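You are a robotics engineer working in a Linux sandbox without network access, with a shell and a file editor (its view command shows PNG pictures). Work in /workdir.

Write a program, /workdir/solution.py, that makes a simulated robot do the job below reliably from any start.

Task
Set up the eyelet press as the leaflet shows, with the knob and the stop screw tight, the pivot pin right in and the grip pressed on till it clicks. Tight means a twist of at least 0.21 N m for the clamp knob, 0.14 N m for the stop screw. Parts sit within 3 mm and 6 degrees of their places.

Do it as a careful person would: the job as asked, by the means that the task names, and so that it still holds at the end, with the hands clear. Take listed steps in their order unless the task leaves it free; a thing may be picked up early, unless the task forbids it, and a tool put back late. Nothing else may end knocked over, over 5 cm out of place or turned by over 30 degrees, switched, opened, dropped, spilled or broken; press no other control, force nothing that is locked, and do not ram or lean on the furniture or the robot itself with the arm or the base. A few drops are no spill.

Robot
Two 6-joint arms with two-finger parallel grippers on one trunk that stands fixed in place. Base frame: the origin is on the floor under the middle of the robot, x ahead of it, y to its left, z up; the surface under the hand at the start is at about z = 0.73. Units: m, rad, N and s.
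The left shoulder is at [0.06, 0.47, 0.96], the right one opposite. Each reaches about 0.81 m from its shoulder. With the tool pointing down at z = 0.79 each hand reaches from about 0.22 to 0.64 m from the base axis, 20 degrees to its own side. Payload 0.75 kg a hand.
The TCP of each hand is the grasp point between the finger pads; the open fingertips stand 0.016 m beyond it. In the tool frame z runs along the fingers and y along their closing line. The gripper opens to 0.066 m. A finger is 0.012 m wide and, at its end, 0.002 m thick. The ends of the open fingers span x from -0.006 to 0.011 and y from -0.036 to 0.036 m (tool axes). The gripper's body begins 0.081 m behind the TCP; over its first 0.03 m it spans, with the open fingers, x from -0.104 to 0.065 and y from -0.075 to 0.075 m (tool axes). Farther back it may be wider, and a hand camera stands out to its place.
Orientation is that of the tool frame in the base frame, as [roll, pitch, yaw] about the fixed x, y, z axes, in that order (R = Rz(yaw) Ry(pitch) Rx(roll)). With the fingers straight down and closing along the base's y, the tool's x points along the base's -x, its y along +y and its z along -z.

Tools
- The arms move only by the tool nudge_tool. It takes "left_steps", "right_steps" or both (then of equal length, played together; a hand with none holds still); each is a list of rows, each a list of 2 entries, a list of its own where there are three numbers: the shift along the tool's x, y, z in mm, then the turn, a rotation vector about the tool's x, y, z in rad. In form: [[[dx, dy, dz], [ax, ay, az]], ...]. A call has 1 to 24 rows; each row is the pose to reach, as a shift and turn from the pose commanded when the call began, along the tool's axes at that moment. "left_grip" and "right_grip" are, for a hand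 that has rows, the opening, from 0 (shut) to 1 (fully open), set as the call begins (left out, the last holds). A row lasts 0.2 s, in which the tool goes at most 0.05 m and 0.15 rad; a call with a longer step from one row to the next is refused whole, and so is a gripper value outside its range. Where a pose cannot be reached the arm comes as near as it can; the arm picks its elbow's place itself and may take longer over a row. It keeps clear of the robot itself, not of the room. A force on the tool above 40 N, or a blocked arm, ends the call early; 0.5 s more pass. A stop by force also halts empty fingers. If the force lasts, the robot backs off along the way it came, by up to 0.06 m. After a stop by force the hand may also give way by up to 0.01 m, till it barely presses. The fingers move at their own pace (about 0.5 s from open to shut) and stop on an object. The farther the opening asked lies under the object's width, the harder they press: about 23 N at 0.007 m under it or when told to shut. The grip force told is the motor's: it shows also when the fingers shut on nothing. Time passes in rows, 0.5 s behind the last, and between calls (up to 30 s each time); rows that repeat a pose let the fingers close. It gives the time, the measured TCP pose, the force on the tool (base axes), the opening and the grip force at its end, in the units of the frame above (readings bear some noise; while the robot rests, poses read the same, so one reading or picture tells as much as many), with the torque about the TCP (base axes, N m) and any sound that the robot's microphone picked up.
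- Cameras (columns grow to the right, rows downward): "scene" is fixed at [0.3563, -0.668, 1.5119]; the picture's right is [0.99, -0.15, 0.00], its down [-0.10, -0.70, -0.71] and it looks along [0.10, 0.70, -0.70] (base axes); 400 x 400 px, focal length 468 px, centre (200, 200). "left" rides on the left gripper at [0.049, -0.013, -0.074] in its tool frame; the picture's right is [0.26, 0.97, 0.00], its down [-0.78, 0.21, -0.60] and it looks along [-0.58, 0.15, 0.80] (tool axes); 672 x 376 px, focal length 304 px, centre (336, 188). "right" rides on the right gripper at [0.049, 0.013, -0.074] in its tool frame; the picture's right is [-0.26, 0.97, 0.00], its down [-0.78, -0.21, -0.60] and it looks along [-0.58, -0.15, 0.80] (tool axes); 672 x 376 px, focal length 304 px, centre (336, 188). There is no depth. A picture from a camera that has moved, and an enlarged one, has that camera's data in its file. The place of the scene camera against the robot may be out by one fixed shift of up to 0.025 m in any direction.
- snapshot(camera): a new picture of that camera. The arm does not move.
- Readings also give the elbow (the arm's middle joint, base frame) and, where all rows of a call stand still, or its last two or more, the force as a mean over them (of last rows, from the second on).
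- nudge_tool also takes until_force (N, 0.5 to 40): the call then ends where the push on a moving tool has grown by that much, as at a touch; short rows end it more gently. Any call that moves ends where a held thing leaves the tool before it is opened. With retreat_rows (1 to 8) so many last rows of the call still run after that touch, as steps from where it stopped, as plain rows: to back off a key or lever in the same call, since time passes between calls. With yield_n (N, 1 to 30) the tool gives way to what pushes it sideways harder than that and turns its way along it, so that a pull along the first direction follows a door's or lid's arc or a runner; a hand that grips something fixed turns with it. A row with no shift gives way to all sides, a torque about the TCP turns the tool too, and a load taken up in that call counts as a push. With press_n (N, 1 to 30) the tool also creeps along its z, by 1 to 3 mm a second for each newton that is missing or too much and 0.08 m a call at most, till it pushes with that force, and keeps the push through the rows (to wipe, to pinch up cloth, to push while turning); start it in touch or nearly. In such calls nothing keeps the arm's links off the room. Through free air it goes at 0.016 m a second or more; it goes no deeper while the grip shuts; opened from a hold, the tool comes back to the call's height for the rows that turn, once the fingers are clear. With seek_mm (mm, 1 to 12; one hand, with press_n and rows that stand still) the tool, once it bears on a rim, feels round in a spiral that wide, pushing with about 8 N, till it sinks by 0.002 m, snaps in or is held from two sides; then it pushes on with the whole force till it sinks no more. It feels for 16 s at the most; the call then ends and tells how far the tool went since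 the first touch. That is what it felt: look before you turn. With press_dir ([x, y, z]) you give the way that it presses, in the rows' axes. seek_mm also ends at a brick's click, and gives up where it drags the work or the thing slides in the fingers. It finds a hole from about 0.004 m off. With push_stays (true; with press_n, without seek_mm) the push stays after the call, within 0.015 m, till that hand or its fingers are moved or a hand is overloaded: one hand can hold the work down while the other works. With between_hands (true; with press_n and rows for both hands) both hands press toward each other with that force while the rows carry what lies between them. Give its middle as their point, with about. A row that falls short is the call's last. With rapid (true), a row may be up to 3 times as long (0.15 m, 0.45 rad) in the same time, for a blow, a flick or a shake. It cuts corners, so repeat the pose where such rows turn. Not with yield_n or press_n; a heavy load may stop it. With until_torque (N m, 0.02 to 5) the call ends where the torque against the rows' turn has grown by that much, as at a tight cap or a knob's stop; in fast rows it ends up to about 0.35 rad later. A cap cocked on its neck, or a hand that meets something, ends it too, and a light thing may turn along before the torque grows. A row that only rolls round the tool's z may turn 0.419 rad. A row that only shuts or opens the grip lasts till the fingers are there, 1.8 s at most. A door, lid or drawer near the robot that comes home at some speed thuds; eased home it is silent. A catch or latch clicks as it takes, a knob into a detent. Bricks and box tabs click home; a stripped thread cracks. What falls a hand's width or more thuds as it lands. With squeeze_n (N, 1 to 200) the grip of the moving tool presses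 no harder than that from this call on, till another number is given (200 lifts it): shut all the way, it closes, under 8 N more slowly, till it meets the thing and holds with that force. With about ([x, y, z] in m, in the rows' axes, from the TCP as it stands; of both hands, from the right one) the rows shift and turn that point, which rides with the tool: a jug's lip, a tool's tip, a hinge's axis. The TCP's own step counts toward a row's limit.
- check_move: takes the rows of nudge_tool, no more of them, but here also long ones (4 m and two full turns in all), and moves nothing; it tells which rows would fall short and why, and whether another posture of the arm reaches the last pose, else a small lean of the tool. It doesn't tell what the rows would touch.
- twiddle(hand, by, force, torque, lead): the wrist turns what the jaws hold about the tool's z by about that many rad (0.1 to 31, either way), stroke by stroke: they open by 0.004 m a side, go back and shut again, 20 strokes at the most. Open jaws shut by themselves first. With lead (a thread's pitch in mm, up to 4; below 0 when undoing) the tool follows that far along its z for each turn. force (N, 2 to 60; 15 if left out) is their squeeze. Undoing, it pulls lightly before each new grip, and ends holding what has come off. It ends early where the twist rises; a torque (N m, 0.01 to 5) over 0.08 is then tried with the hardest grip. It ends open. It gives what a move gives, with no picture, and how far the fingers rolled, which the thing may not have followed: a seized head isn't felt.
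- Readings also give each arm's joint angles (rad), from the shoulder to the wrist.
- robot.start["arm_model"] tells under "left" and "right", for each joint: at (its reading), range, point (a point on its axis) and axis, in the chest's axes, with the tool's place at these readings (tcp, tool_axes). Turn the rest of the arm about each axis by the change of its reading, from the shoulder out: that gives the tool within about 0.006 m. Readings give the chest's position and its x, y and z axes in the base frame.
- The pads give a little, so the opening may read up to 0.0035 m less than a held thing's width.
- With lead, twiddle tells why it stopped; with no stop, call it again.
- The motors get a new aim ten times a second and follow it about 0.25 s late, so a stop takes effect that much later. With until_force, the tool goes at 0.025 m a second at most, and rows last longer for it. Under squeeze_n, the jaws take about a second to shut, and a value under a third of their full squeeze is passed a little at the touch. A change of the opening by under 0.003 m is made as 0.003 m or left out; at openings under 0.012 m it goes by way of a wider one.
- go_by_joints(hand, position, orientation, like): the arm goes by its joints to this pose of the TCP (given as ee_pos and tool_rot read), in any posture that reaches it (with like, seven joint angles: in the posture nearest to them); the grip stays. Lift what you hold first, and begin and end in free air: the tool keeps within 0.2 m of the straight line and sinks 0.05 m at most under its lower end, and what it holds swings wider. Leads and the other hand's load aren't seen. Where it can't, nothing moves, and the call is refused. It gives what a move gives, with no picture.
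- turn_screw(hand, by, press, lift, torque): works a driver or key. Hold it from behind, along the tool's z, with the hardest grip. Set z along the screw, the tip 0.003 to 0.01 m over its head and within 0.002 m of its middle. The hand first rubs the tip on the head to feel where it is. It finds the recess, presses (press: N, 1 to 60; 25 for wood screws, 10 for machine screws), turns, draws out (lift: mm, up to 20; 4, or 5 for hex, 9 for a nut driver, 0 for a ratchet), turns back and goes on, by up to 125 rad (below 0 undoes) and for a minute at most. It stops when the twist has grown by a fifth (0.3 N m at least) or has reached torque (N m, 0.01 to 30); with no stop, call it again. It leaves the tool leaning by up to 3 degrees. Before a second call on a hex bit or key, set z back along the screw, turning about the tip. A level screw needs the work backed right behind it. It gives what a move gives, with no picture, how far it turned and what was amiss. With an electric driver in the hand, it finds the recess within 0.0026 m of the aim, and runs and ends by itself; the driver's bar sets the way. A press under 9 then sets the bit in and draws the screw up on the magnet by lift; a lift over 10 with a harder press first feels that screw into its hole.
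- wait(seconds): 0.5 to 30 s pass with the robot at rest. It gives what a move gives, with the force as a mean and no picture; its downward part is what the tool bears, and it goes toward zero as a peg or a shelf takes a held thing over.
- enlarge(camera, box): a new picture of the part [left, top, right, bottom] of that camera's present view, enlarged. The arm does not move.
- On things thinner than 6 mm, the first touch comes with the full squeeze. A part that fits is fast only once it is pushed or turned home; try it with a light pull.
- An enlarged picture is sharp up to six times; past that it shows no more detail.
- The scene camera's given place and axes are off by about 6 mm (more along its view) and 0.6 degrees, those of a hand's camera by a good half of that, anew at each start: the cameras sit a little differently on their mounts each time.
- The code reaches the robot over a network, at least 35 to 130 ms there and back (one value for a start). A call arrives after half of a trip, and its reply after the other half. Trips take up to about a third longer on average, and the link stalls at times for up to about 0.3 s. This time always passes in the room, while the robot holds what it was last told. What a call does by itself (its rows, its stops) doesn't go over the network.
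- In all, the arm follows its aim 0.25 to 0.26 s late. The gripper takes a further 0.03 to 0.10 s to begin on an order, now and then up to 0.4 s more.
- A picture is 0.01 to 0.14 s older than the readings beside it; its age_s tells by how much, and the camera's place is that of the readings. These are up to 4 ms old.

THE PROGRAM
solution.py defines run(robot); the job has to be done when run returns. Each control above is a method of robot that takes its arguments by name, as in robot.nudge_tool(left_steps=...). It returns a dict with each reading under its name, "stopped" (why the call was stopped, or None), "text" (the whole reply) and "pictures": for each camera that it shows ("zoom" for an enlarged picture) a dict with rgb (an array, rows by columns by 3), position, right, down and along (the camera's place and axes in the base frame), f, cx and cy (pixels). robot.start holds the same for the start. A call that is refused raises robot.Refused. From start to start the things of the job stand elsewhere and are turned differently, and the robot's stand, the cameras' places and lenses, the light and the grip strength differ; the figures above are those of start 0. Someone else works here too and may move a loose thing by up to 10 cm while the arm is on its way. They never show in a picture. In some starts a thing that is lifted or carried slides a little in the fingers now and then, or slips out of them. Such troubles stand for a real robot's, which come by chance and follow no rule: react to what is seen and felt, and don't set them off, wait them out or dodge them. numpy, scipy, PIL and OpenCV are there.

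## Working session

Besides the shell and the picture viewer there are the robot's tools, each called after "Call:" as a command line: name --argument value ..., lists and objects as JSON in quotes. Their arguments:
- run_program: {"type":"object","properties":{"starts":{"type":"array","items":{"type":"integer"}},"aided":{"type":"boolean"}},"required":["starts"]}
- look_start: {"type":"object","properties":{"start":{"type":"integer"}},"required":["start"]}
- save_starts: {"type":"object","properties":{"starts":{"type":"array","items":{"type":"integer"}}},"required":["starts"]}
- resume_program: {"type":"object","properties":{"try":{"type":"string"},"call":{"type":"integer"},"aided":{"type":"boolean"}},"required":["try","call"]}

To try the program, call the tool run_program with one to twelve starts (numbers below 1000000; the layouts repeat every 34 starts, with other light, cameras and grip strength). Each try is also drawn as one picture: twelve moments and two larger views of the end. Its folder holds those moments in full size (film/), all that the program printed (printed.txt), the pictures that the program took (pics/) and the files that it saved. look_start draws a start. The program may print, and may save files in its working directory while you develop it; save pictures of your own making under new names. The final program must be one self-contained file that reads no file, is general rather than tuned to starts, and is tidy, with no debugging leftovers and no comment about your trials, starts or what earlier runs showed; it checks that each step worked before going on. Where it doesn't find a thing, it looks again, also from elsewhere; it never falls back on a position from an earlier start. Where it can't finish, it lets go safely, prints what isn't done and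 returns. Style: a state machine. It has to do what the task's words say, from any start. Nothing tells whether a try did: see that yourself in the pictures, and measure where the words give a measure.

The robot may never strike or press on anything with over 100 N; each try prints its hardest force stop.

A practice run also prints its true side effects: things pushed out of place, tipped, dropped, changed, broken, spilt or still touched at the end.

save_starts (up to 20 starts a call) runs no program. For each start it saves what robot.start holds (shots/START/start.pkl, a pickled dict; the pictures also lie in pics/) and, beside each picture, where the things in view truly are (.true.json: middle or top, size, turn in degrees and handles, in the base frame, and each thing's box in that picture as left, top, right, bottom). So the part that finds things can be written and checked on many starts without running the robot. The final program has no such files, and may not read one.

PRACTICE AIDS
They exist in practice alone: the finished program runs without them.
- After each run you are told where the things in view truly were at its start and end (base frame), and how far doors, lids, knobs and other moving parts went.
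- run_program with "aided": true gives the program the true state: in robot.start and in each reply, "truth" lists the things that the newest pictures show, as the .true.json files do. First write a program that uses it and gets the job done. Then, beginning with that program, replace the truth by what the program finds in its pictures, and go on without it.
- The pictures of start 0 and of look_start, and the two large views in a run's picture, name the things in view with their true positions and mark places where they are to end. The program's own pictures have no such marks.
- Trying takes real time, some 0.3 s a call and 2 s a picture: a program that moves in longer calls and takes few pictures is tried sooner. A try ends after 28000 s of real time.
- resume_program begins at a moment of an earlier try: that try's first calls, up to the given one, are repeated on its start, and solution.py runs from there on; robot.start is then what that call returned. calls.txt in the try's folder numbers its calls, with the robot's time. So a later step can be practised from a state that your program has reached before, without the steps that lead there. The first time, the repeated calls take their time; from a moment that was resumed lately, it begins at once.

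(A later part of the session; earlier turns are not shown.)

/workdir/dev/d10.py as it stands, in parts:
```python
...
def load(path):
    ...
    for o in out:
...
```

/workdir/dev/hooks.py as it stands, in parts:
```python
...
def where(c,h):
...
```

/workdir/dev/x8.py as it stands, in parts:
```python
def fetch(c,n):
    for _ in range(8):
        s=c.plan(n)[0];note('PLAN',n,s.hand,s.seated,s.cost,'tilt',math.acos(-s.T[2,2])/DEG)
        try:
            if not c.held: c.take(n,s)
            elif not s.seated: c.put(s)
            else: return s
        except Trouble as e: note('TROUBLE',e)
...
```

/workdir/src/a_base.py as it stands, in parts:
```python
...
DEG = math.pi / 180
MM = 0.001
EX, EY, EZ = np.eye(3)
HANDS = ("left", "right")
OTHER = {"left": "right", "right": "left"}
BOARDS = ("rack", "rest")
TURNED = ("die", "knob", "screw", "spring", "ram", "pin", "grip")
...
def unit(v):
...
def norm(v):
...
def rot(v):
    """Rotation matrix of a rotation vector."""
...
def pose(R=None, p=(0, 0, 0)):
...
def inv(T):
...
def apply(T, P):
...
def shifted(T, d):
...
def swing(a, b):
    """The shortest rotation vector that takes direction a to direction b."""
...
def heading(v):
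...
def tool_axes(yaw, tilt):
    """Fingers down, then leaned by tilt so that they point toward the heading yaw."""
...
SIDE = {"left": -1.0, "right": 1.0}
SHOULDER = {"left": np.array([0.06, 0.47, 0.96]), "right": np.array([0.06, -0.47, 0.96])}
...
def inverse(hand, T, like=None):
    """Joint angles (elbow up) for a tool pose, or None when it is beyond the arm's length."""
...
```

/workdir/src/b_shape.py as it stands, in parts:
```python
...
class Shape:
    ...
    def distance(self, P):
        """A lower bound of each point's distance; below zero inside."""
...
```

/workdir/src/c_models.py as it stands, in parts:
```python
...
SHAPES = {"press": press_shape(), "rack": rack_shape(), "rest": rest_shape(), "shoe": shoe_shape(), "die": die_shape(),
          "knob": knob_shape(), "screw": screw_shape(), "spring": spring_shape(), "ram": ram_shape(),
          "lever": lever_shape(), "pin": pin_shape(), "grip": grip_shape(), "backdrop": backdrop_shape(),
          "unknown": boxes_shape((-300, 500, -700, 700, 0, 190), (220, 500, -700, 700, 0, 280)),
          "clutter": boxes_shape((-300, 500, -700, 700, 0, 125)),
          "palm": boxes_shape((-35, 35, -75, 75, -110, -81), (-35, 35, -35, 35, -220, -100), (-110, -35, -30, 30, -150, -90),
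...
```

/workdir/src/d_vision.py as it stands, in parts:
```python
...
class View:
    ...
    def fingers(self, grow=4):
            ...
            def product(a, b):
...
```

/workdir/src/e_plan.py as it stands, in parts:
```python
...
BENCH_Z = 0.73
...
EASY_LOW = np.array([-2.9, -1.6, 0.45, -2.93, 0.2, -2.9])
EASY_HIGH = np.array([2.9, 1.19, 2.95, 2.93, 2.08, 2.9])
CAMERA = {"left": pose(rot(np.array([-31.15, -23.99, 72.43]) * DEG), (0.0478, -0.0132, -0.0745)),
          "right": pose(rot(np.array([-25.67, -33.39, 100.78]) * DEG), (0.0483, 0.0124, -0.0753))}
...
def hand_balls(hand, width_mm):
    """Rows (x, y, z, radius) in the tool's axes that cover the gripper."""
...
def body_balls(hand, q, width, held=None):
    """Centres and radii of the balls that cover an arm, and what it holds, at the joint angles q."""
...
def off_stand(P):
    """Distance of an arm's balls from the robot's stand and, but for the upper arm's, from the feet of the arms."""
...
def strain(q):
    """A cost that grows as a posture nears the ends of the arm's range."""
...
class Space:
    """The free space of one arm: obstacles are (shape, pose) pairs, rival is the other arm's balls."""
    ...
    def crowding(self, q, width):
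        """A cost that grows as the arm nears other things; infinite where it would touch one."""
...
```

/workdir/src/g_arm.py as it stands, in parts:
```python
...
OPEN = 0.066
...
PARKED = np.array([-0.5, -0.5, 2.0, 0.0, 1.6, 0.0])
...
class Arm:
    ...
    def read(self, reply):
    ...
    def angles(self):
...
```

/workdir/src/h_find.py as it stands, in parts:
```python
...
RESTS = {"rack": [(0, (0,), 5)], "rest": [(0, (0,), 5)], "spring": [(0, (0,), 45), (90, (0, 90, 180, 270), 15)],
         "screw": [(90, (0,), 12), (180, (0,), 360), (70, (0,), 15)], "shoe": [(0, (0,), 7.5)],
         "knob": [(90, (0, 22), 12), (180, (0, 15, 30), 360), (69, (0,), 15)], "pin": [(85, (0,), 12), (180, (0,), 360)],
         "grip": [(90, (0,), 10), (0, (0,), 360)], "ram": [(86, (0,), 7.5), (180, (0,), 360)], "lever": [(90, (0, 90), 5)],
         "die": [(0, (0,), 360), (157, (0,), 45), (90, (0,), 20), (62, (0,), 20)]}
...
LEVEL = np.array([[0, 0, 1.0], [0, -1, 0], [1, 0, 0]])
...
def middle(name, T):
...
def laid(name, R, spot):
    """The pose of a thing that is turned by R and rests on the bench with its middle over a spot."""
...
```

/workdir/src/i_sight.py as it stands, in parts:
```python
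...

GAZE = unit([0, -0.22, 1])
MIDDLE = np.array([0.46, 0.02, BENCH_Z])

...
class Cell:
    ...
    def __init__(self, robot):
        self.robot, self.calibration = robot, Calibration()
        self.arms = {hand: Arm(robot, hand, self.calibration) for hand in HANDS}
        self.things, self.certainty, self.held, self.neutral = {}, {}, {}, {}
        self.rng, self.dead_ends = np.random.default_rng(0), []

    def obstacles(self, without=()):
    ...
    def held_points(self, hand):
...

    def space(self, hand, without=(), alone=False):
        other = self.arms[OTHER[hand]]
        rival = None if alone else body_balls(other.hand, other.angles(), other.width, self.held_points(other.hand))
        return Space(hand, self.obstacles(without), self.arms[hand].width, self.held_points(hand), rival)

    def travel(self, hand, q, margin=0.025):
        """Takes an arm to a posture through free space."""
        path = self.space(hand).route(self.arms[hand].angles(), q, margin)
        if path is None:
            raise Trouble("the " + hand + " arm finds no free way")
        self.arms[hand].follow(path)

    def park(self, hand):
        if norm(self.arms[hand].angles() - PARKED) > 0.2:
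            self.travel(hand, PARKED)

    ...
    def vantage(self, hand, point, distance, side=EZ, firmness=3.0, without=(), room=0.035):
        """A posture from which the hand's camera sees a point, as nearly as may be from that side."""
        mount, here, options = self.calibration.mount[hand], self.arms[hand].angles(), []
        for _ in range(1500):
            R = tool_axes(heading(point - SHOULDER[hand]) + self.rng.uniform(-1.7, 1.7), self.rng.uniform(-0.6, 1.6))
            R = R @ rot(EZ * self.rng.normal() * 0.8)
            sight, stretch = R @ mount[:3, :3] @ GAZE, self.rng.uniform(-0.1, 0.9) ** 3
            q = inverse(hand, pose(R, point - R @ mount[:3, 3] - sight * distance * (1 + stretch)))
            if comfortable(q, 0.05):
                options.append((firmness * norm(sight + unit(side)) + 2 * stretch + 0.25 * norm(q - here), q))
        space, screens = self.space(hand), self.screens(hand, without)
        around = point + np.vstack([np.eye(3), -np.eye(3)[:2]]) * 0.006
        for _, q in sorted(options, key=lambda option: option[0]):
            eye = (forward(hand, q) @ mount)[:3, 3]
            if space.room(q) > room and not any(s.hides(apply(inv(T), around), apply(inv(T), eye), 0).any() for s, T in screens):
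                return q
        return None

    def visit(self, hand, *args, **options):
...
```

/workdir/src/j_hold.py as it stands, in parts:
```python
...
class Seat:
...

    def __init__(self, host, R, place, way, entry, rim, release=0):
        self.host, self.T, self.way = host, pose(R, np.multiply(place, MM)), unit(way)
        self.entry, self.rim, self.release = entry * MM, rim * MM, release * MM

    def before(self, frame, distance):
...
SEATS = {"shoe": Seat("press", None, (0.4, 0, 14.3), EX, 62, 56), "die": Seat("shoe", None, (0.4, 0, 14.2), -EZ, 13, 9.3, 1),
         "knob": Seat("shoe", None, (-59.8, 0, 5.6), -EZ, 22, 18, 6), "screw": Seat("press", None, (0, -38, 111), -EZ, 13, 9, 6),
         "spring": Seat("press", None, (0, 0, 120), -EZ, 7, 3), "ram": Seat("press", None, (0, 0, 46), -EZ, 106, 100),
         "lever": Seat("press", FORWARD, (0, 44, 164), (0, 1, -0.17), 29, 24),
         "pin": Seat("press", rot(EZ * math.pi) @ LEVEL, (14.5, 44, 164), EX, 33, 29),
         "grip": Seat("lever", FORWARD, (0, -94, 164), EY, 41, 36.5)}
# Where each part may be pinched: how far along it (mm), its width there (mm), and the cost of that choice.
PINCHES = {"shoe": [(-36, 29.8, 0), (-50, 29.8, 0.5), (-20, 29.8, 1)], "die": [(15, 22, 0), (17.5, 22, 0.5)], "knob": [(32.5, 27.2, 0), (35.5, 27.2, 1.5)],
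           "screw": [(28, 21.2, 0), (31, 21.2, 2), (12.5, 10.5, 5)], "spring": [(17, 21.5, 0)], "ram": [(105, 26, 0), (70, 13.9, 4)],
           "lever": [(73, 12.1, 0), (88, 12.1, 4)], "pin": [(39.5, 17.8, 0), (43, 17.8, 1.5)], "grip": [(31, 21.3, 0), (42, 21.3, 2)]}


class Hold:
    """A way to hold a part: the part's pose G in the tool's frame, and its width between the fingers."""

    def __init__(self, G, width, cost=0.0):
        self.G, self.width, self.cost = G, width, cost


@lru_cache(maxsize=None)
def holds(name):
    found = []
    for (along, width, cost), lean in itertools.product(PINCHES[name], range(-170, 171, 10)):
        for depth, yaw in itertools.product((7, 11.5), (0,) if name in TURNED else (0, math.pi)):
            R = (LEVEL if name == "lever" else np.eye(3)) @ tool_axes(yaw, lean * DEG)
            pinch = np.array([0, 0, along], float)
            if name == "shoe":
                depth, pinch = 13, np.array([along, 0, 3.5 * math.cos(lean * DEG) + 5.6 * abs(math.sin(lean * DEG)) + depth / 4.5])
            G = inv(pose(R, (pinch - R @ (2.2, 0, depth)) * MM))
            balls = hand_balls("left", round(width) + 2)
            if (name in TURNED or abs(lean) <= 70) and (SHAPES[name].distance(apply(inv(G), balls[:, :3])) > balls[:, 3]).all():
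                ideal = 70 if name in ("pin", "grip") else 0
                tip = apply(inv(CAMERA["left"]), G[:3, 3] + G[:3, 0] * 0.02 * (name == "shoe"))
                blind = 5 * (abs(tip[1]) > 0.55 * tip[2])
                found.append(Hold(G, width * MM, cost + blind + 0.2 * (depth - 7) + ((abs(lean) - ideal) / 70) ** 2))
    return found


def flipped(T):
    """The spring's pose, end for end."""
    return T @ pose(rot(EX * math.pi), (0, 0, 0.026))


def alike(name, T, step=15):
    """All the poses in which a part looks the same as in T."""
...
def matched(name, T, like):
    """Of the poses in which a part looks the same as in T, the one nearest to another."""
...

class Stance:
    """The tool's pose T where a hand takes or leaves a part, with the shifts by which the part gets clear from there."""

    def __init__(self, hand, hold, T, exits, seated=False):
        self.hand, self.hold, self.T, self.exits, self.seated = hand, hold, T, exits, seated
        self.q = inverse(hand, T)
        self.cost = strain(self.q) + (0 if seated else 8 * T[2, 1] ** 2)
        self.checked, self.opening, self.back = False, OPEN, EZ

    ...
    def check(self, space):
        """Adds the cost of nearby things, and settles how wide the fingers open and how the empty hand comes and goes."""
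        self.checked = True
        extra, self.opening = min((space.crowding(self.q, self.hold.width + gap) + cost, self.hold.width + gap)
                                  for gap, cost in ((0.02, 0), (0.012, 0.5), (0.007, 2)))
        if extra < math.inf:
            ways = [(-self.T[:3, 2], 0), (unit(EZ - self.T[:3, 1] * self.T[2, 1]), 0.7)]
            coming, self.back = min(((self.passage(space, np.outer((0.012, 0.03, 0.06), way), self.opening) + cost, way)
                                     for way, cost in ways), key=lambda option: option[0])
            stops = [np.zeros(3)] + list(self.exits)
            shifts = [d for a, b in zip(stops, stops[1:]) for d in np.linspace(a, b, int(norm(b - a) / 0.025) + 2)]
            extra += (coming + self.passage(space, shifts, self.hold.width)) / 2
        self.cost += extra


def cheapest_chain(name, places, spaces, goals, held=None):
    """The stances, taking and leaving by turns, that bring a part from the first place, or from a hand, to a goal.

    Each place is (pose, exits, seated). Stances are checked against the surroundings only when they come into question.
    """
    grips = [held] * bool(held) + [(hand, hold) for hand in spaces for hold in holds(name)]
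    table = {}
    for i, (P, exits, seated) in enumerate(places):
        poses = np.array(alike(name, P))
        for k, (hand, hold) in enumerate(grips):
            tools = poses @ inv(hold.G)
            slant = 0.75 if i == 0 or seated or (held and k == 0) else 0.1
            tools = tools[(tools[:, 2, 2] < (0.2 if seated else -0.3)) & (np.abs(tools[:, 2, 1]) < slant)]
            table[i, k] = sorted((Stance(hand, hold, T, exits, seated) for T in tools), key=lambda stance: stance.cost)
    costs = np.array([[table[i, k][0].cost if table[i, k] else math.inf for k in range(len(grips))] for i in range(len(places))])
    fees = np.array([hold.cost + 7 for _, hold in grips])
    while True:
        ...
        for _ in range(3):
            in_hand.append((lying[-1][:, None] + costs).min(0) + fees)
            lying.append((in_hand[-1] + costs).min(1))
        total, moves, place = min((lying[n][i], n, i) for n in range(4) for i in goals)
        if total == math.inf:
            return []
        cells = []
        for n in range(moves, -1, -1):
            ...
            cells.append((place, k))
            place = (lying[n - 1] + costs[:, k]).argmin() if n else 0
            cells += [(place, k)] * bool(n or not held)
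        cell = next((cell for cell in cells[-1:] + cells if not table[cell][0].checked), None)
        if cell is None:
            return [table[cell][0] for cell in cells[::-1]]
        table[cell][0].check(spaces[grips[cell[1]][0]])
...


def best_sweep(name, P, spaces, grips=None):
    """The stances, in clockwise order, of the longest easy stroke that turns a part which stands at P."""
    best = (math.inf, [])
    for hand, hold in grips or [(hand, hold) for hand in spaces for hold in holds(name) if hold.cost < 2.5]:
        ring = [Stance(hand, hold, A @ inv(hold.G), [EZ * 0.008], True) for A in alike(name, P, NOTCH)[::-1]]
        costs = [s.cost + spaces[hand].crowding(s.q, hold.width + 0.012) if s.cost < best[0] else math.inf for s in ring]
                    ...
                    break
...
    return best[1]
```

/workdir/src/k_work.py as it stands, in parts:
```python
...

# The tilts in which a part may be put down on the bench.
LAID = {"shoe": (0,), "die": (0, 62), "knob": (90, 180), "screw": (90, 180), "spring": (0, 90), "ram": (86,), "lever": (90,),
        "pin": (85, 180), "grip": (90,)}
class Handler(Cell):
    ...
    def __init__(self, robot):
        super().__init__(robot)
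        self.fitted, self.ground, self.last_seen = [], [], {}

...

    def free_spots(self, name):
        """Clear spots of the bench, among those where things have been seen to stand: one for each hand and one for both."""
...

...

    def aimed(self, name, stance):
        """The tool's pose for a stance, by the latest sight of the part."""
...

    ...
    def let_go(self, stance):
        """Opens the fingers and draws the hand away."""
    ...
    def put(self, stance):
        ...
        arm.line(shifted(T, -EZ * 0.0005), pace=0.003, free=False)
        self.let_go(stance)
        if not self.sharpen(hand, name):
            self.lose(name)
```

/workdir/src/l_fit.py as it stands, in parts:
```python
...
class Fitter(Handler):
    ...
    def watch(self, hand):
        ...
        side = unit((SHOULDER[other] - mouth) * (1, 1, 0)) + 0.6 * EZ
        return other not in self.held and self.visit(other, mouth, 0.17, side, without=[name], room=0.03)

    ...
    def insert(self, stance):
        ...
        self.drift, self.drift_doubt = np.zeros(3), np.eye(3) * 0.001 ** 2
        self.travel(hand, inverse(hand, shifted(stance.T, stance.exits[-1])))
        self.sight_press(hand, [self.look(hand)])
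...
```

View /workdir/pics/m.png

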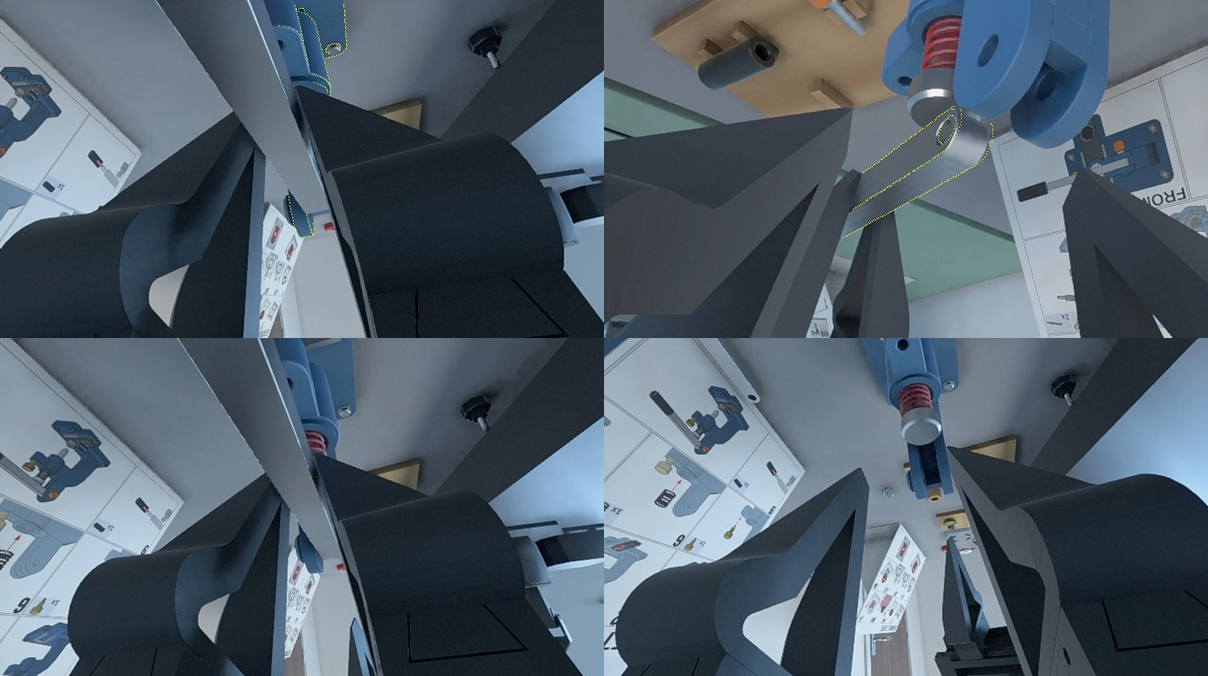

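```bash
cd /workdir
python - <<'E'
p='src/j_hold.py';s=open(p).read()
a=s.index('# Where each part may');b=s.index('def flipped')
s=s[:a]+'''# Where each part may be pinched: how far along it (mm), its width there (mm), and the cost of that choice.
PINCHES = {"shoe": [(-50, 29.8, 0), (-60, 29.8, 2), (-35, 29.8, 0), (-20, 29.8, 1)],
           "die": [(15, 22, 0), (17.5, 22, 0.5), (12, 22, 1.5), (4, 12.3, 4)],
           "knob": [(32.5, 27.2, 0), (35.5, 27.2, 1.5), (29, 27.2, 2), (11, 5.4, 7)],
           "screw": [(28, 21.2, 0), (31, 21.2, 2), (15, 10.5, 5)], "spring": [(17, 21.5, 0)],
           "ram": [(105, 26, 0), (70, 13.9, 4)], "lever": [(78, 12.1, 0), (92, 12.1, 4), (80, 15.3, 1), (95, 15.3, 4)],
           "pin": [(39.5, 17.8, 0), (43, 17.8, 1.5)], "grip": [(31, 21.3, 0), (42, 21.3, 2)]}


class Hold:
    """A way to hold a part: the part's pose G in the tool's frame, and its width between the fingers."""

    def __init__(self, G, width, cost=0.0):
        self.G, self.width, self.cost = G, width, cost


@lru_cache(maxsize=None)
def holds(name):
    """The ways to pinch a part; those that keep its leading end from the hand's camera cost more."""
    found = []
    for (along, width, cost), lean in itertools.product(PINCHES[name], range(-170, 171, 10)):
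        for depth, yaw in itertools.product((13,) if name == "shoe" else (7, 11.5), (0,) if name in TURNED else (0, math.pi)):
            R, pinch = tool_axes(yaw, lean * DEG), np.array([0, 0, along], float)
            if name == "lever":
                R = rot(EZ * 90 * DEG * (width > 13)) @ LEVEL @ R
            if name == "shoe":
                pinch = np.array([along, 0, 3.5 * math.cos(lean * DEG) + 5.6 * abs(math.sin(lean * DEG)) + 2.9])
            G = inv(pose(R, (pinch - R @ (2.2, 0, depth)) * MM))
            balls = hand_balls("left", round(width) + 2)
            if (name in TURNED or abs(lean) <= 70) and (SHAPES[name].distance(apply(inv(G), balls[:, :3])) > balls[:, 3]).all():
                tip = apply(inv(CAMERA["left"]), G[:3, 3] + G[:3, 0] * 0.02 * (name == "shoe"))
                blind = 4 * (abs(tip[1]) > 0.55 * tip[2] or (name == "lever" and G[0, 3] < 0 and G[2, 3] < 0))
                ideal = 70 if name in ("pin", "grip") else 0
                found.append(Hold(G, width * MM, cost + blind + 0.2 * (depth - 7) + ((abs(lean) - ideal) / 70) ** 2))
    return found


'''+s[b:]
s=s.replace(''' or (name == "lever" and G[0, 3] < 0 and G[2, 3] < 0))''',')')
a=s.index('def cheapest_chain');b=s.index('    costs = np.array([[table')
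s=s[:a]+'''class Place:
    """A pose P of a part, the shifts by which it gets clear, the hands that may serve it and how far their jaws may slant."""

    def __init__(self, P, exits, hands=HANDS, slant=0.1, seated=False, goal=False):
        self.P, self.exits, self.hands, self.slant, self.seated, self.goal = P, exits, hands, slant, seated, goal or seated


def cheapest_chain(name, places, spaces, held=None):
    """The cost and the stances, taking and leaving by turns, that bring a part from the first place, or a hand, to a goal.

    Stances are checked against the surroundings only when they come into question.
    """
    grips = [held] * bool(held) + [(hand, hold) for hand in spaces for hold in holds(name)]
    table = {}
    for i, place in enumerate(places):
        poses = np.array(alike(name, place.P))
        for k, (hand, hold) in enumerate(grips):
            tools = poses[:len(poses) * (hand in place.hands)] @ inv(hold.G)
            slant = 0.8 if held and k == 0 else place.slant
            tools = tools[(tools[:, 2, 2] < (0.2 if place.seated else -0.3)) & (np.abs(tools[:, 2, 1]) < slant)]
            table[i, k] = sorted((Stance(hand, hold, T, place.exits, place.seated) for T in tools), key=lambda stance: stance.cost)
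    onward = np.array([math.inf if place.goal else 0 for place in places])
'''+s[b:]
s=s.replace("in_hand.append((lying[-1][:, None] + costs).min(0) + fees)","in_hand.append(((lying[-1] + onward)[:, None] + costs).min(0) + fees)")
s=s.replace("for n in range(4) for i in goals)","for n in range(4) for i in np.flatnonzero(onward))").replace("            return []\n        cells","            return total, []\n        cells")
s=s.replace("place = (lying[n - 1] + costs[:, k]).argmin() if n else 0","place = (lying[n - 1] + onward + costs[:, k]).argmin() if n else 0")
s=s.replace("            return [table[cell][0] for cell in cells[::-1]]","            return total, [table[cell][0] for cell in cells[::-1]]")
open(p,'w').write(s)

p='src/k_work.py';s=open(p).read()
a=s.index('    def free_spots');b=s.index('    def aimed')
s=s[:a]+'''    def ground(self):
        """The edges of the stretch of bench on which things have been seen to stand."""
        corners = [apply(T, np.vstack(SHAPES[n].pieces)[::3])[:, :2] for n, T in self.things.items() if n in RESTS]
        corners += [self.trodden, apply(self.calibration.press, [(-0.2, -0.12, 0), (-0.2, 0.25, 0), (0.05, 0, 0)])[:, :2]]
        hull = ConvexHull(np.vstack(corners))
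        self.trodden = hull.points[hull.vertices]
        return hull.equations

    def stations(self, name, count, tipped=False):
        """Poses in which a part may be put down: at so many clear spots for each hand, and as many for both."""
        edges, shape = self.ground(), SHAPES[name]
        taken = self.obstacles([name])
        if name != "shoe" and "shoe" not in self.fitted:
            taken.append((SHAPES["shoe"], shifted(SEATS["shoe"].before(self.calibration.press, 0.08), -EZ * 0.014)))

        def room(P):
            inside = -(P[:, :2] @ edges[:, :2].T + edges[:, 2]).max(1)
            return np.where(inside > -0.01, np.min([s.distance(apply(inv(T), P)) for s, T in taken], axis=0), -1)

        cells = np.array([(x, y, BENCH_Z + 0.005) for x in np.arange(0.25, 0.62, 0.01) for y in np.arange(-0.4, 0.45, 0.01)])
        tight = np.maximum(0.07 + shape.radius - room(cells), 0) ** 2 * 40
        reach = [np.abs(np.linalg.norm((cells - SHOULDER[hand])[:, :2], axis=1) - 0.42) for hand in HANDS]
        turns = [rot(EZ * yaw * DEG) @ rot(EY * tilt * DEG) @ rot(EZ * roll * DEG) for tilt in LAID[name]
                 for yaw in range(0, 360, 30 if tilt % 180 or name == "shoe" else 360) for roll in ((-52, 52) if tipped else (0,))]
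        poses = []
        for far in (reach + [np.maximum(*reach)]) * count:
            spot = cells[(tight + far).argmin()]
            tight += 10 * (np.linalg.norm(cells - spot, axis=1) < 0.055)
            poses += [shifted(laid(name, R, spot), EZ * 0.004 * tipped) for R in turns]
        return [P for P in poses if room(apply(P, shape.P[::len(shape.P) // 60])).min() > 0.008]

    def plan(self, name, aim="seat", by=HANDS, without=(), counts=(0, 1, 4)):
        """Stances that bring a part to its "seat", or "aside", or to be "tipped" on its side; the last is by one of those hands."""
        frame, seat, up = self.frame(name), SEATS[name], [EZ * (0.05 if name == "ram" else 0.035)]
        held = next(((hand, Hold(G, self.arms[hand].width + 0.001)) for hand, (n, G) in self.held.items() if n == name), None)
        spaces = {hand: Space(hand, self.obstacles((name,) + tuple(without)), OPEN, None, self.body(OTHER[hand]) if self.steadying else None)
                  for hand in HANDS if self.held.get(hand, [name])[0] == name}
        out, best = frame[:3, :3] @ seat.way * (seat.release - seat.entry), (math.inf, [])
        for count in counts[aim != "seat":]:
            places = [] if held else [Place(self.things[name], up, slant=0.75)]
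            places += [Place(P, up, goal=aim == "aside") for P in self.stations(name, count)]
            if aim == "tipped":
                places += [Place(P, up, by, 0.8, goal=True) for P in self.stations(name, count, True)]
            if aim == "seat":
                places.append(Place(seat.before(frame, seat.release), [out] + [out + EZ * 0.02] * (name == "shoe"), by, 2, True))
            if any(place.goal for place in places):
                best = cheapest_chain(name, places, spaces, held)
            if best[0] < (18, 36)[count > 0] - 8 * bool(held):
                break
        return best[1]

'''+s[b:]
s=s.replace("self.fitted, self.ground, self.last_seen = [], [], {}","self.fitted, self.trodden, self.last_seen = [], np.zeros((0, 2)), {}")
open(p,'w').write(s)

p='src/i_sight.py';s=open(p).read()
a=s.index('    def space(self');b=s.index('    def travel')
s=s[:a]+'''    def body(self, hand):
        return body_balls(hand, self.arms[hand].angles(), self.arms[hand].width, self.held_points(hand))

    def space(self, hand):
        width = self.arms[hand].width if hand in self.held else max(self.arms[hand].width, self.arms[hand].opening)
        return Space(hand, self.obstacles(), width, self.held_points(hand), self.body(OTHER[hand]))

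'''+s[b:]
s=s.replace("self.rng, self.dead_ends = np.random.default_rng(0), []","self.rng, self.dead_ends, self.steadying = np.random.default_rng(0), [], None")
s=s.replace("        if norm(self.arms[hand].angles() - PARKED) > 0.2:","        if hand != self.steadying and norm(self.arms[hand].angles() - PARKED) > 0.2:")
s=s.replace("GAZE = unit([0, -0.22, 1])\n","").replace("        for _ in range(1500):\n            R = tool_axes(heading(point","        gaze = unit((0.5 * SIDE[hand], -0.3, 1) if hand in self.held else (0, -0.22, 1))\n        for _ in range(1500):\n            R = tool_axes(heading(point").replace("mount[:3, :3] @ GAZE","mount[:3, :3] @ gaze")
open(p,'w').write(s)
p='src/l_fit.py';s=open(p).read()
s=s.replace("return other not in self.held and self.visit(","return other == self.steadying or self.visit(")
open(p,'w').write(s)
E
cat > dev/p1.py <<'E'
from util import *
def note(*a): pass
class R: pass
def offline(path,cls=None):
    d=pickle.load(open(path,'rb'));r=R();r.start=d['start'];c=(cls or Fitter)(r)
    vars(c).update({k:v for k,v in d['cell'].items() if k!='ground'});vars(c.calibration).update(d['cal'])
    for h in HANDS: vars(c.arms[h]).update(d['arms'][h])
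    c.things.pop('clutter',None)
    return c
def desc(s):
    return '%s c%.1f+%.1f t%.0f w%.0f'%(s.hand[0],s.cost,s.hold.cost,math.acos(-s.T[2,2])/DEG,s.hold.width/MM)
if __name__=='__main__':
  for path in sys.argv[1:]:
    c=offline(path+'/state_sur.pkl');print(path[-12:],c.calibration.press[:2,3],round(heading(c.calibration.press[:3,0])/DEG))
    for n in SEATS:
        t=time.time();by={'lever':['right'],'pin':['left']}.get(n,HANDS);ch=c.plan(n,by=by)
        if n=='lever' and not ch:
            ch=c.plan(n,'tipped',by)
            if ch:
                P=ch[-1].T@ch[-1].hold.G;c.things[n]=laid(n,rot(swing(P[:3,1],EZ*np.sign(P[2,1])))@P[:3,:3],middle(n,P));ch=ch+c.plan(n,by=by)
        if len(ch)!=2 or max(s.cost+s.hold.cost for s in ch)>float(os.environ.get('C',0)): print('  ',n,'%.0fs'%(time.time()-t),' | '.join(desc(s) for s in ch))
        c.things[n]=c.calibration.press@SEATS[n].T
E
cd dev && C=6 python p1.py ../runs/014_start{17,0,9,2} ../runs/013_start{4,6,16}
```

```text
/014_start17 [0.38 0.12] 12
   shoe 0s l c3.5+1.2 t10 w30 | l c5.9+1.2 t10 w30
   die 3s l c4.7+1.9 t50 w22 | l c3.2+1.9 t50 w22
   knob 3s l c6.9+1.6 t33 w27 | l c2.6+1.6 t60 w27
   pin 5s 
s/014_start0 [ 0.55 -0.04] 14
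   shoe 1s l c2.2+5.3 t20 w30 | l c1.7+5.3 t20 w30 | r c2.1+1.5 t40 w30 | r c2.0+1.5 t40 w30
   die 5s l c0.3+0.5 t0 w22 | l c0.3+0.5 t0 w22 | r c0.8+1.9 t50 w22 | r c4.6+1.9 t50 w22
   knob 0s l c4.3+1.9 t20 w27 | l c1.7+1.9 t70 w27
   screw 3s l c1.3+2.9 t10 w21 | l c0.9+2.9 t10 w21 | r c1.5+1.6 t30 w21 | r c0.5+1.6 t60 w21
   ram 3s l c0.2+1.4 t50 w26 | l c0.8+1.4 t36 w26 | r c1.1+1.4 t36 w26 | r c1.2+1.4 t50 w26
   lever 1s r c0.2+0.9 t10 w12 | r c12.4+0.9 t53 w12
   pin 3s r c1.3+0.9 t10 w18 | r c1.2+0.9 t5 w18 | l c1.7+0.9 t15 w18 | l c1.6+0.9 t36 w18
s/014_start9 [ 0.39 -0.06] 1
   shoe 2s 
   die 11s l c0.9+1.4 t50 w22 | l c0.7+1.4 t12 w22 | r c0.6+1.9 t12 w22 | r c3.7+1.9 t50 w22
   knob 7s l c4.6+2.6 t15 w27 | l c0.4+2.6 t0 w27 | l c1.1+1.4 t40 w27 | l c2.4+1.4 t50 w27
   spring 9s 
   ram 1s l c0.3+4.2 t30 w26 | l c2.3+4.2 t30 w26
   pin 4s r c2.3+4.9 t10 w18 | r c1.4+4.9 t5 w18 | l c1.9+0.9 t15 w18 | l c1.6+0.9 t25 w18
s/014_start2 [ 0.58 -0.03] 11
   shoe 1s l c1.9+5.2 t0 w30 | l c1.9+5.2 t0 w30 | r c1.9+1.5 t40 w30 | r c1.8+1.5 t40 w30
   die 2s r c1.1+1.9 t50 w22 | r c4.2+1.9 t50 w22
   knob 3s l c4.5+11.3 t40 w5 | l c2.2+11.3 t40 w5 | r c0.8+1.4 t40 w27 | r c0.5+1.4 t50 w27
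   screw 1s l c2.8+3.6 t30 w21 | l c6.4+3.6 t60 w21
   ram 2s l c0.3+1.4 t50 w26 | l c0.8+1.4 t36 w26 | r c0.7+1.4 t36 w26 | r c1.6+1.4 t50 w26
   lever 1s 
   pin 2s r c1.0+1.0 t0 w18 | r c1.6+1.0 t5 w18 | l c1.6+0.9 t15 w18 | l c1.6+0.9 t36 w18
s/013_start4 [0.51 0.02] -8
   shoe 0s l c3.9+1.2 t11 w30 | l c5.9+1.2 t10 w30
   knob 3s l c1.4+3.8 t30 w27 | l c0.5+3.8 t30 w27 | l c1.0+1.4 t40 w27 | l c0.4+1.4 t50 w27
   spring 1s l c0.9+2.2 t10 w22 | l c4.3+2.2 t80 w22
   pin 10s r c1.7+0.9 t20 w18 | r c1.7+0.9 t15 w18 | l c1.6+0.9 t15 w18 | l c1.5+0.9 t25 w18
s/013_start6 [ 0.52 -0.08] -4
   shoe 1s r c4.2+2.4 t30 w30 | r c2.0+2.4 t30 w30 | r c2.1+1.5 t40 w30 | r c1.9+1.5 t40 w30
   die 5s l c8.1+4.4 t58 w22 | l c2.0+4.4 t38 w22 | r c0.6+1.9 t12 w22 | r c3.8+1.9 t50 w22
   screw 1s l c5.7+8.4 t25 w10 | l c1.2+8.4 t20 w10 | r c1.5+1.9 t20 w21 | r c0.6+1.9 t70 w21
   spring 3s l c0.7+1.6 t60 w22 | l c2.2+1.6 t30 w22 | r c2.0+1.2 t50 w22 | r c1.3+1.2 t40 w22
   ram 3s l c0.2+1.4 t50 w26 | l c0.9+1.4 t36 w26 | r c0.5+1.6 t26 w26 | r c1.5+1.6 t60 w26
   pin 3s r c3.6+1.2 t20 w18 | r c2.0+1.2 t25 w18 | l c1.6+0.9 t15 w18 | l c1.6+0.9 t36 w18
/013_start16 [0.4 0.1] 6
   shoe 1s l c5.1+1.2 t0 w30 | l c1.9+1.2 t0 w30 | l c2.2+1.4 t30 w30 | l c3.8+1.4 t30 w30
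   die 9s l c0.7+0.9 t10 w22 | l c0.3+0.9 t10 w22 | r c0.6+1.9 t50 w22 | r c3.3+1.9 t50 w22
   knob 5s l c1.4+2.9 t10 w27 | l c0.4+2.9 t10 w27 | l c2.1+1.4 t40 w27 | l c0.5+1.4 t50 w27
   screw 1s l c7.9+2.2 t18 w21 | l c0.8+2.2 t80 w21
   spring 1s l c1.1+2.2 t10 w22 | l c4.1+2.2 t80 w22
   pin 5s r c1.7+0.9 t20 w18 | r c1.8+0.9 t15 w18 | l c1.8+0.9 t15 w18 | l c1.6+0.9 t25 w18
```

```bash
cd /workdir && sed -i "s/    for n in SEATS:/    for n in 'shoe die knob screw spring ram pin lever grip'.split():/" dev/p1.py && cat > dev/p2.py <<'E'
from p1 import *
import collections
def why(c,n,places,hands=HANDS):
    names={id(v):k for k,v in SHAPES.items()}
    for h in hands:
        sp=Space(h,c.obstacles((n,)),OPEN);cnt=collections.Counter()
        for pl in places:
          for H in holds(n):
            for A in alike(n,pl.P):
                T=A@inv(H.G)
                if T[2,2]>(.2 if pl.seated else -.3) or abs(T[2,1])>pl.slant: continue
                s=Stance(h,H,T,pl.exits,pl.seated);w=round(H.width/MM)
                if s.q is None: cnt[w,'far']+=1;continue
                if s.cost==math.inf: cnt[w,'q3' if s.q[2]<.5 else 'q5' if abs(s.q[4])<.25 else 'lim%d'%np.argmax(np.maximum(EASY_LOW-s.q,s.q-EASY_HIGH))]+=1;continue
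                if sp.crowding(s.q,H.width+.007)==math.inf:
                    B,r=body_balls(h,s.q,H.width+.007);g={'bench':(B[:,2]-r).min()-BENCH_Z,'stand':(off_stand(B)-r).min()-.005}
                    for sh,back,_ in sp.obstacles: g[names[id(sh)]]=(sh.distance(apply(back,B))-r).min()
                    cnt[w,min(g,key=g.get)]+=1;continue
                s.check(sp);cnt[w,'ok' if s.cost<math.inf else 'passage']+=1
        print('     ',n,h,dict(cnt))
if __name__=='__main__':
    c=offline(sys.argv[1]+'/state_sur.pkl');n='lever'
    for m in 'shoe die knob screw spring ram pin'.split(): c.things[m]=c.calibration.press@SEATS[m].T
    st=c.stations(n,1,True);print(len(st));why(c,n,[Place(P,[EZ*.035],slant=.8) for P in st],['right'])
    seat=SEATS[n];P=c.calibration.press
    why(c,n,[Place(P@seat.T,[-P[:3,:3]@seat.way*seat.entry],slant=2,seated=True)],['right'])
    ch=c.plan(n,'tipped',['right']);print([desc(s) for s in ch])
E
cd dev; python p2.py ../runs/014_start2
```

```text
4
      lever right {(12, 'far'): 236, (12, 'bench'): 82, (12, 'lim3'): 15, (12, 'lim1'): 43, (12, 'stand'): 13, (12, 'lim5'): 3, (15, 'far'): 224, (15, 'bench'): 103, (15, 'lim1'): 24, (15, 'q3'): 6, (15, 'shoe'): 8, (12, 'q3'): 8, (15, 'lim3'): 6, (15, 'lim5'): 22, (15, 'ok'): 9, (15, 'passage'): 1, (15, 'rest'): 1}
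      lever right {(12, 'far'): 100, (12, 'q3'): 11, (15, 'screw'): 32, (15, 'far'): 133, (15, 'ok'): 39, (15, 'lim3'): 14, (15, 'lim1'): 2, (15, 'passage'): 1, (15, 'q3'): 3}Traceback (most recent call last):
  File "/workdir/dev/p2.py", line 27, in <module>
    ch=c.plan(n,'tipped',['right']);print([desc(s) for s in ch])
                                           ~~~~^^^
  File "/workdir/dev/p1.py", line 11, in desc
    return '%s c%.1f+%.1f t%.0f w%.0f'%(s.hand[0],s.cost,s.hold.cost,math.acos(-s.T[2,2])/DEG,s.hold.width/MM)
                                                                     ~~~~~~~~~^^^^^^^^^^^
ValueError: math domain error
```

```bash
cd /workdir && python - <<'E'
p='src/k_work.py';s=open(p).read()
s=s.replace('''            return np.where(inside > -0.01, np.min([s.distance(apply(inv(T), P)) for s, T in taken], axis=0), -1)''','''            return np.min([s.distance(apply(inv(T), P)) for s, T in taken] + [3 * inside + 0.06], axis=0)''')
s=s.replace("EZ * 0.004 * tipped","EZ * 0.006 * tipped")
open(p,'w').write(s)
E
sed -i 's/math.acos(-s.T\[2,2\])/math.acos(min(1,-s.T[2,2]))/' dev/p1.py dev/x8.py; cd dev; python p2.py ../runs/014_start2; C=9 python p1.py ../runs/014_start{2,17}
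```

```text
5
      lever right {(12, 'far'): 282, (12, 'bench'): 70, (12, 'lim3'): 22, (12, 'passage'): 16, (12, 'lim1'): 48, (12, 'stand'): 47, (12, 'lim5'): 6, (15, 'far'): 301, (15, 'bench'): 80, (15, 'lim1'): 39, (15, 'q3'): 9, (15, 'shoe'): 10, (12, 'q3'): 9, (15, 'lim3'): 6, (15, 'ok'): 34, (15, 'lim5'): 22, (15, 'rest'): 3, (15, 'passage'): 1}
      lever right {(12, 'far'): 100, (12, 'q3'): 11, (15, 'screw'): 32, (15, 'far'): 133, (15, 'ok'): 39, (15, 'lim3'): 14, (15, 'lim1'): 2, (15, 'passage'): 1, (15, 'q3'): 3}
['r c0.2+1.0 t20 w12', 'r c11.7+1.0 t55 w12']
s/014_start2 [ 0.58 -0.03] 11
   shoe 1s l c1.9+5.2 t0 w30 | l c1.9+5.2 t0 w30 | r c1.9+1.5 t40 w30 | r c1.8+1.5 t40 w30
   knob 2s l c4.5+11.3 t40 w5 | l c0.8+11.3 t40 w5 | l c1.1+1.4 t40 w27 | l c0.5+1.4 t50 w27
   screw 2s l c2.8+3.6 t30 w21 | l c6.4+3.6 t60 w21
   ram 2s l c0.3+1.4 t50 w26 | l c0.8+1.4 t36 w26 | r c0.7+1.4 t36 w26 | r c1.6+1.4 t50 w26
   pin 2s r c1.3+0.9 t10 w18 | r c1.2+0.9 t5 w18 | l c1.7+0.9 t15 w18 | l c1.5+0.9 t36 w18
   lever 2s r c0.2+1.0 t20 w12 | r c11.7+1.0 t55 w12
/014_start17 [0.38 0.12] 12
```

```bash
cd /workdir && cat > dev/p5.py <<'E'
from p2 import *
c=offline(sys.argv[1]+'/state_sur.pkl');n='lever'
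c.ground()
for m in 'shoe die knob screw spring ram pin'.split(): c.things[m]=c.calibration.press@SEATS[m].T;c.fitted.append(m)
B=inv(c.calibration.press)
print(collections.Counter(tuple(np.round(apply(B,middle(n,P))[:2]/MM)) for P in c.stations(n,1,True)))
print(apply(B,np.c_[c.trodden,0*c.trodden[:,0]])[:,:2].round(2).tolist(),[apply(B,c.things[k][:3,3]) for k in BOARDS])
ch=c.plan(n,'tipped',['right']);print([desc(s) for s in ch])
P=ch[-1].T@ch[-1].hold.G;c.things[n]=laid(n,rot(swing(P[:3,1],EZ*np.sign(P[2,1])))@P[:3,:3],middle(n,P));print(B@c.things[n])
why(c,n,[Place(c.things[n],[EZ*.035],slant=.75)])
E
cd dev; python p5.py ../runs/014_start2
```

```text
Counter({(np.float64(-143.0), np.float64(112.0)): 12, (np.float64(-189.0), np.float64(80.0)): 4})
[[0.05, 0.0], [0.1, 0.23], [0.1, 0.24], [0.1, 0.25], [0.09, 0.27], [0.05, 0.31], [-0.16, 0.41], [-0.17, 0.39], [-0.2, 0.25], [-0.21, 0.06], [-0.21, -0.07], [-0.2, -0.12], [-0.16, -0.28], [-0.06, -0.24], [-0.05, -0.23]] [array([-0.04,  0.25, -0.  ]), array([-0.12, -0.16, -0.  ])]
['r c0.1+0.9 t0 w12', 'r c9.0+0.9 t52 w12']
[[-0.95 -0.    0.32 -0.17]
 [-0.32 -0.   -0.95  0.19]
 [ 0.   -1.   -0.    0.01]
 [ 0.    0.    0.    1.  ]]
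      lever left {(15, 'far'): 48, (15, 'bench'): 37, (15, 'q5'): 8, (15, 'lim5'): 15, (15, 'ok'): 2, (15, 'q3'): 2}
      lever right {(15, 'lim1'): 40, (15, 'far'): 68, (15, 'q3'): 4}
```

```bash
cd /workdir && python - <<'E'
p='src/j_hold.py';s=open(p).read()
s=s.replace('''        for depth, yaw in itertools.product((13,) if name == "shoe" else (7, 11.5), (0,) if name in TURNED else (0, math.pi)):''','''        for depth, yaw in itertools.product(DEPTHS.get(name, (7, 11.5)), (0,) if name in TURNED else (0, math.pi)):''')
s=s.replace('''

class Hold:''','''
DEPTHS = {"shoe": (13,), "lever": (7, 11.5, 13.5)}


class Hold:''',1).replace("(42, 21.3, 2)]}\n\nDEPTHS","(42, 21.3, 2)]}\nDEPTHS")
a=s.index('class Place:');b=s.index('def cheapest_chain')
s=s[:a]+s[b:]
a=s.index('class Stance:');b=s.index('        self.checked, self.opening')
s=s[:a]+'''class Place:
    """A pose P of a part, the shifts by which it gets clear, the hands that may serve it and how far their jaws may slant.

    A part that is let go there comes to rest at the place that it settles to.
    """

    def __init__(self, P, exits, hands=HANDS, slant=0.1, seated=False, goal=False, settles=None):
        self.P, self.exits, self.hands, self.slant = P, exits, hands, slant
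        self.seated, self.goal, self.settles = seated, goal or seated, settles or self


class Stance:
    """The tool's pose T where a hand takes a part from a place or leaves it there."""

    def __init__(self, hand, hold, T, place):
        self.hand, self.hold, self.T, self.place = hand, hold, T, place
        self.q = inverse(hand, T)
        self.cost = strain(self.q) + (0 if place.seated else 8 * T[2, 1] ** 2)
'''+s[b:]
s=s.replace("list(self.exits)","self.place.exits")
s=s.replace("Stance(hand, hold, T, place.exits, place.seated)","Stance(hand, hold, T, place)")
s=s.replace("tools = poses[:len(poses) * (hand in place.hands)] @ inv(hold.G)","served = hand in place.hands and (place.settles is place or hold.width < 0.014)\n            tools = poses[:len(poses) * served] @ inv(hold.G)")
s=s.replace("    costs = np.array([[table","    source = [places.index(place.settles) for place in places]\n    costs = np.array([[table")
s=s.replace("(lying[-1] + onward)[:, None] + costs)","(lying[-1] + onward)[:, None] + costs[source])").replace("onward + costs[:, k])","onward + costs[source, k])").replace("cells += [(place, k)] * bool(n or not held)","cells += [(source[place], k)] * bool(n or not held)")
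s=s.replace("Stance(hand, hold, A @ inv(hold.G), [EZ * 0.008], True)","Stance(hand, hold, A @ inv(hold.G), Place(P, [], seated=True))")
s=s.replace("def best_sweep(name, P, spaces, grips=None):","def best_sweep(name, P, spaces):").replace("in grips or [(hand, hold) for hand in spaces for hold in holds(name) if hold.cost < 2.5]:","in [(hand, hold) for hand in spaces for hold in holds(name) if hold.firm]:")
s=s.replace('''    def __init__(self, G, width, cost=0.0):
        self.G, self.width, self.cost = G, width, cost''','''    def __init__(self, G, width, cost=0.0, firm=False):
        self.G, self.width, self.cost, self.firm = G, width, cost, firm''')
s=s.replace('''                found.append(Hold(G, width * MM, cost + blind + 0.2 * (depth - 7) + ((abs(lean) - ideal) / 70) ** 2))''','''                found.append(Hold(G, width * MM, cost + blind + 0.2 * (depth - 7) + ((abs(lean) - ideal) / 70) ** 2,
                                  cost == 0 and depth == 7 and abs(lean) <= 70))''')
s=s.replace('''                if worst + 3 * hold.cost + 70 / n < best[0]:
                    best = (worst + 3 * hold.cost + 70 / n, (ring * 2)[first:first + n + 1])''','''                cost = worst + 4 * (1 + hold.G[2, 2]) + 70 / n
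                if cost < best[0]:
                    best = (cost, (ring * 2)[first:first + n + 1])''')
open(p,'w').write(s)
p='src/k_work.py';s=open(p).read()
s=s.replace("stance.exits","stance.place.exits")
s=s.replace('def stations(self, name, count, tipped=False):\n        """Poses in which a part','def stations(self, name, count, goal):\n        """Places where a part')
a=s.index("        turns = [rot(EZ * yaw");b=s.index("    def aimed")
s=s[:a]+'''        turns = [rot(EZ * yaw * DEG) @ rot(EY * tilt * DEG) for tilt in LAID[name]
                 for yaw in range(0, 360, 30 if tilt % 180 or name == "shoe" else 360)]
        places = []
        for far in (reach + [np.maximum(*reach)]) * count:
            spot = cells[(tight + far).argmin()]
            tight += 10 * (np.linalg.norm(cells - spot, axis=1) < 0.055)
            for R in turns:
                if room(apply(laid(name, R, spot), shape.P[::len(shape.P) // 60])).min() > 0.008:
                    places.append(Place(laid(name, R, spot), [LIFT], goal=goal))
                    for roll in (-1, 1) * (name == "lever" and not goal):
                        places.append(Place(laid(name, R @ rot(EZ * roll * 90 * DEG), spot), [LIFT]))
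                        tipped = shifted(laid(name, R @ rot(EZ * roll * 52 * DEG), spot), EZ * 0.005)
                        places.append(Place(tipped, [LIFT], slant=0.8, settles=places[-1]))
        return places

    def plan(self, name, aside=False, without=(), counts=(0, 1, 4)):
        """Stances that bring a part to its seat, or only out of the way; more places on the bench are tried as need be."""
        frame, seat = self.frame(name), SEATS[name]
        held = next(((hand, Hold(G, self.arms[hand].width + 0.001)) for hand, (n, G) in self.held.items() if n == name), None)
        spaces = {hand: Space(hand, self.obstacles((name,) + tuple(without)), OPEN, None, self.body(OTHER[hand]) if self.steadying else None)
                  for hand in HANDS if self.held.get(hand, [name])[0] == name}
        out, chain = frame[:3, :3] @ seat.way * (seat.release - seat.entry), []
        for count in counts:
            places = [] if held else [Place(self.things[name], [LIFT + EZ * 0.015 * (name == "ram")], slant=0.75)]
            places += self.stations(name, count, aside)
            if not aside:
                places.append(Place(seat.before(frame, seat.release), [out] + [out + EZ * 0.02] * (name == "shoe"), seat.hands, 2, True))
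            if any(place.goal for place in places):
                cost, chain = cheapest_chain(name, places, spaces, held)
                if cost < (18, 36)[count > 0] - 8 * bool(held):
                    break
        return chain

'''+s[b:]
s=s.replace("# The tilts in which","LIFT = EZ * 0.035\n# The tilts in which")
s=s.replace('''        self.let_go(stance)
        if not self.sharpen''','''        self.let_go(stance)
        self.things[name] = matched(name, stance.place.settles.P, self.things[name])
        if not self.sharpen''')
open(p,'w').write(s)
p='src/l_fit.py';s=open(p).read()
s=s.replace("stance.exits","stance.place.exits");open(p,'w').write(s)
p='src/j_hold.py';s=open(p).read()
s=s.replace("entry, rim, release=0):\n        self.host, self.T, self.way = host, pose(R, np.multiply(place, MM)), unit(way)","entry, rim, release=0, hands=HANDS):\n        self.host, self.T, self.way, self.hands = host, pose(R, np.multiply(place, MM)), unit(way), hands")
s=s.replace("(0, 1, -0.17), 29, 24)",'(0, 1, -0.17), 29, 24, hands=["right"])').replace("EX, 33, 29)",'EX, 33, 29, hands=["left"])')
open(p,'w').write(s)
s=open('dev/p1.py').read()
a=s.index("by={'lever'");b=s.index("        if len(ch)!=2")
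s=s[:a]+"ch=c.plan(n)\n"+s[b:]
s=s.replace("@SEATS[n].T","@SEATS[n].T;c.fitted.append(n)");open('dev/p1.py','w').write(s)
s=open('dev/p2.py').read();s=s[:s.index("if __name__")].replace("pl.exits,pl.seated)","pl)");open('dev/p2.py','w').write(s)
s=open('dev/x8.py').read();s=s.replace("s.seated","s.place.seated");open('dev/x8.py','w').write(s)
E
cd dev; C=9 python p1.py ../runs/014_start{2,0}
```

```text
s/014_start2 [ 0.58 -0.03] 11
   shoe 1s l c1.9+5.2 t0 w30 | l c1.9+5.2 t0 w30 | r c1.9+1.5 t40 w30 | r c1.8+1.5 t40 w30
   knob 2s l c4.5+11.3 t40 w5 | l c0.8+11.3 t40 w5 | l c1.1+1.4 t40 w27 | l c0.5+1.4 t50 w27
   screw 2s l c2.8+3.6 t30 w21 | l c6.4+3.6 t60 w21
   ram 2s l c0.3+1.4 t50 w26 | l c0.8+1.4 t36 w26 | r c0.7+1.4 t36 w26 | r c1.6+1.4 t50 w26
   pin 2s r c1.0+1.0 t0 w18 | r c1.3+1.0 t5 w18 | l c1.6+0.9 t15 w18 | l c1.5+0.9 t36 w18
   lever 5s r c0.1+1.3 t0 w12 | r c8.8+1.3 t52 w12 | r c2.8+2.3 t10 w15 | r c5.6+2.3 t90 w15
s/014_start0 [ 0.55 -0.04] 14
   shoe 1s l c2.2+5.3 t20 w30 | l c1.7+5.3 t20 w30 | r c2.0+1.5 t40 w30 | r c2.0+1.5 t40 w30
   die 3s l c0.4+0.5 t10 w22 | l c0.3+0.5 t10 w22 | r c0.6+1.9 t50 w22 | r c4.6+1.9 t50 w22
   screw 2s l c1.3+2.9 t10 w21 | l c0.9+2.9 t10 w21 | r c1.8+1.4 t40 w21 | r c0.4+1.4 t50 w21
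   ram 3s l c0.3+1.6 t60 w26 | l c0.4+1.6 t26 w26 | r c1.0+1.2 t46 w26 | r c1.2+1.2 t40 w26
   pin 2s r c1.0+1.0 t0 w18 | r c1.3+1.0 t5 w18 | l c1.6+0.9 t15 w18 | l c1.5+0.9 t36 w18
   lever 2s r c0.2+1.3 t0 w12 | r c1.1+1.3 t0 w12 | r c3.4+1.8 t50 w12 | r c1.0+1.8 t50 w12
```

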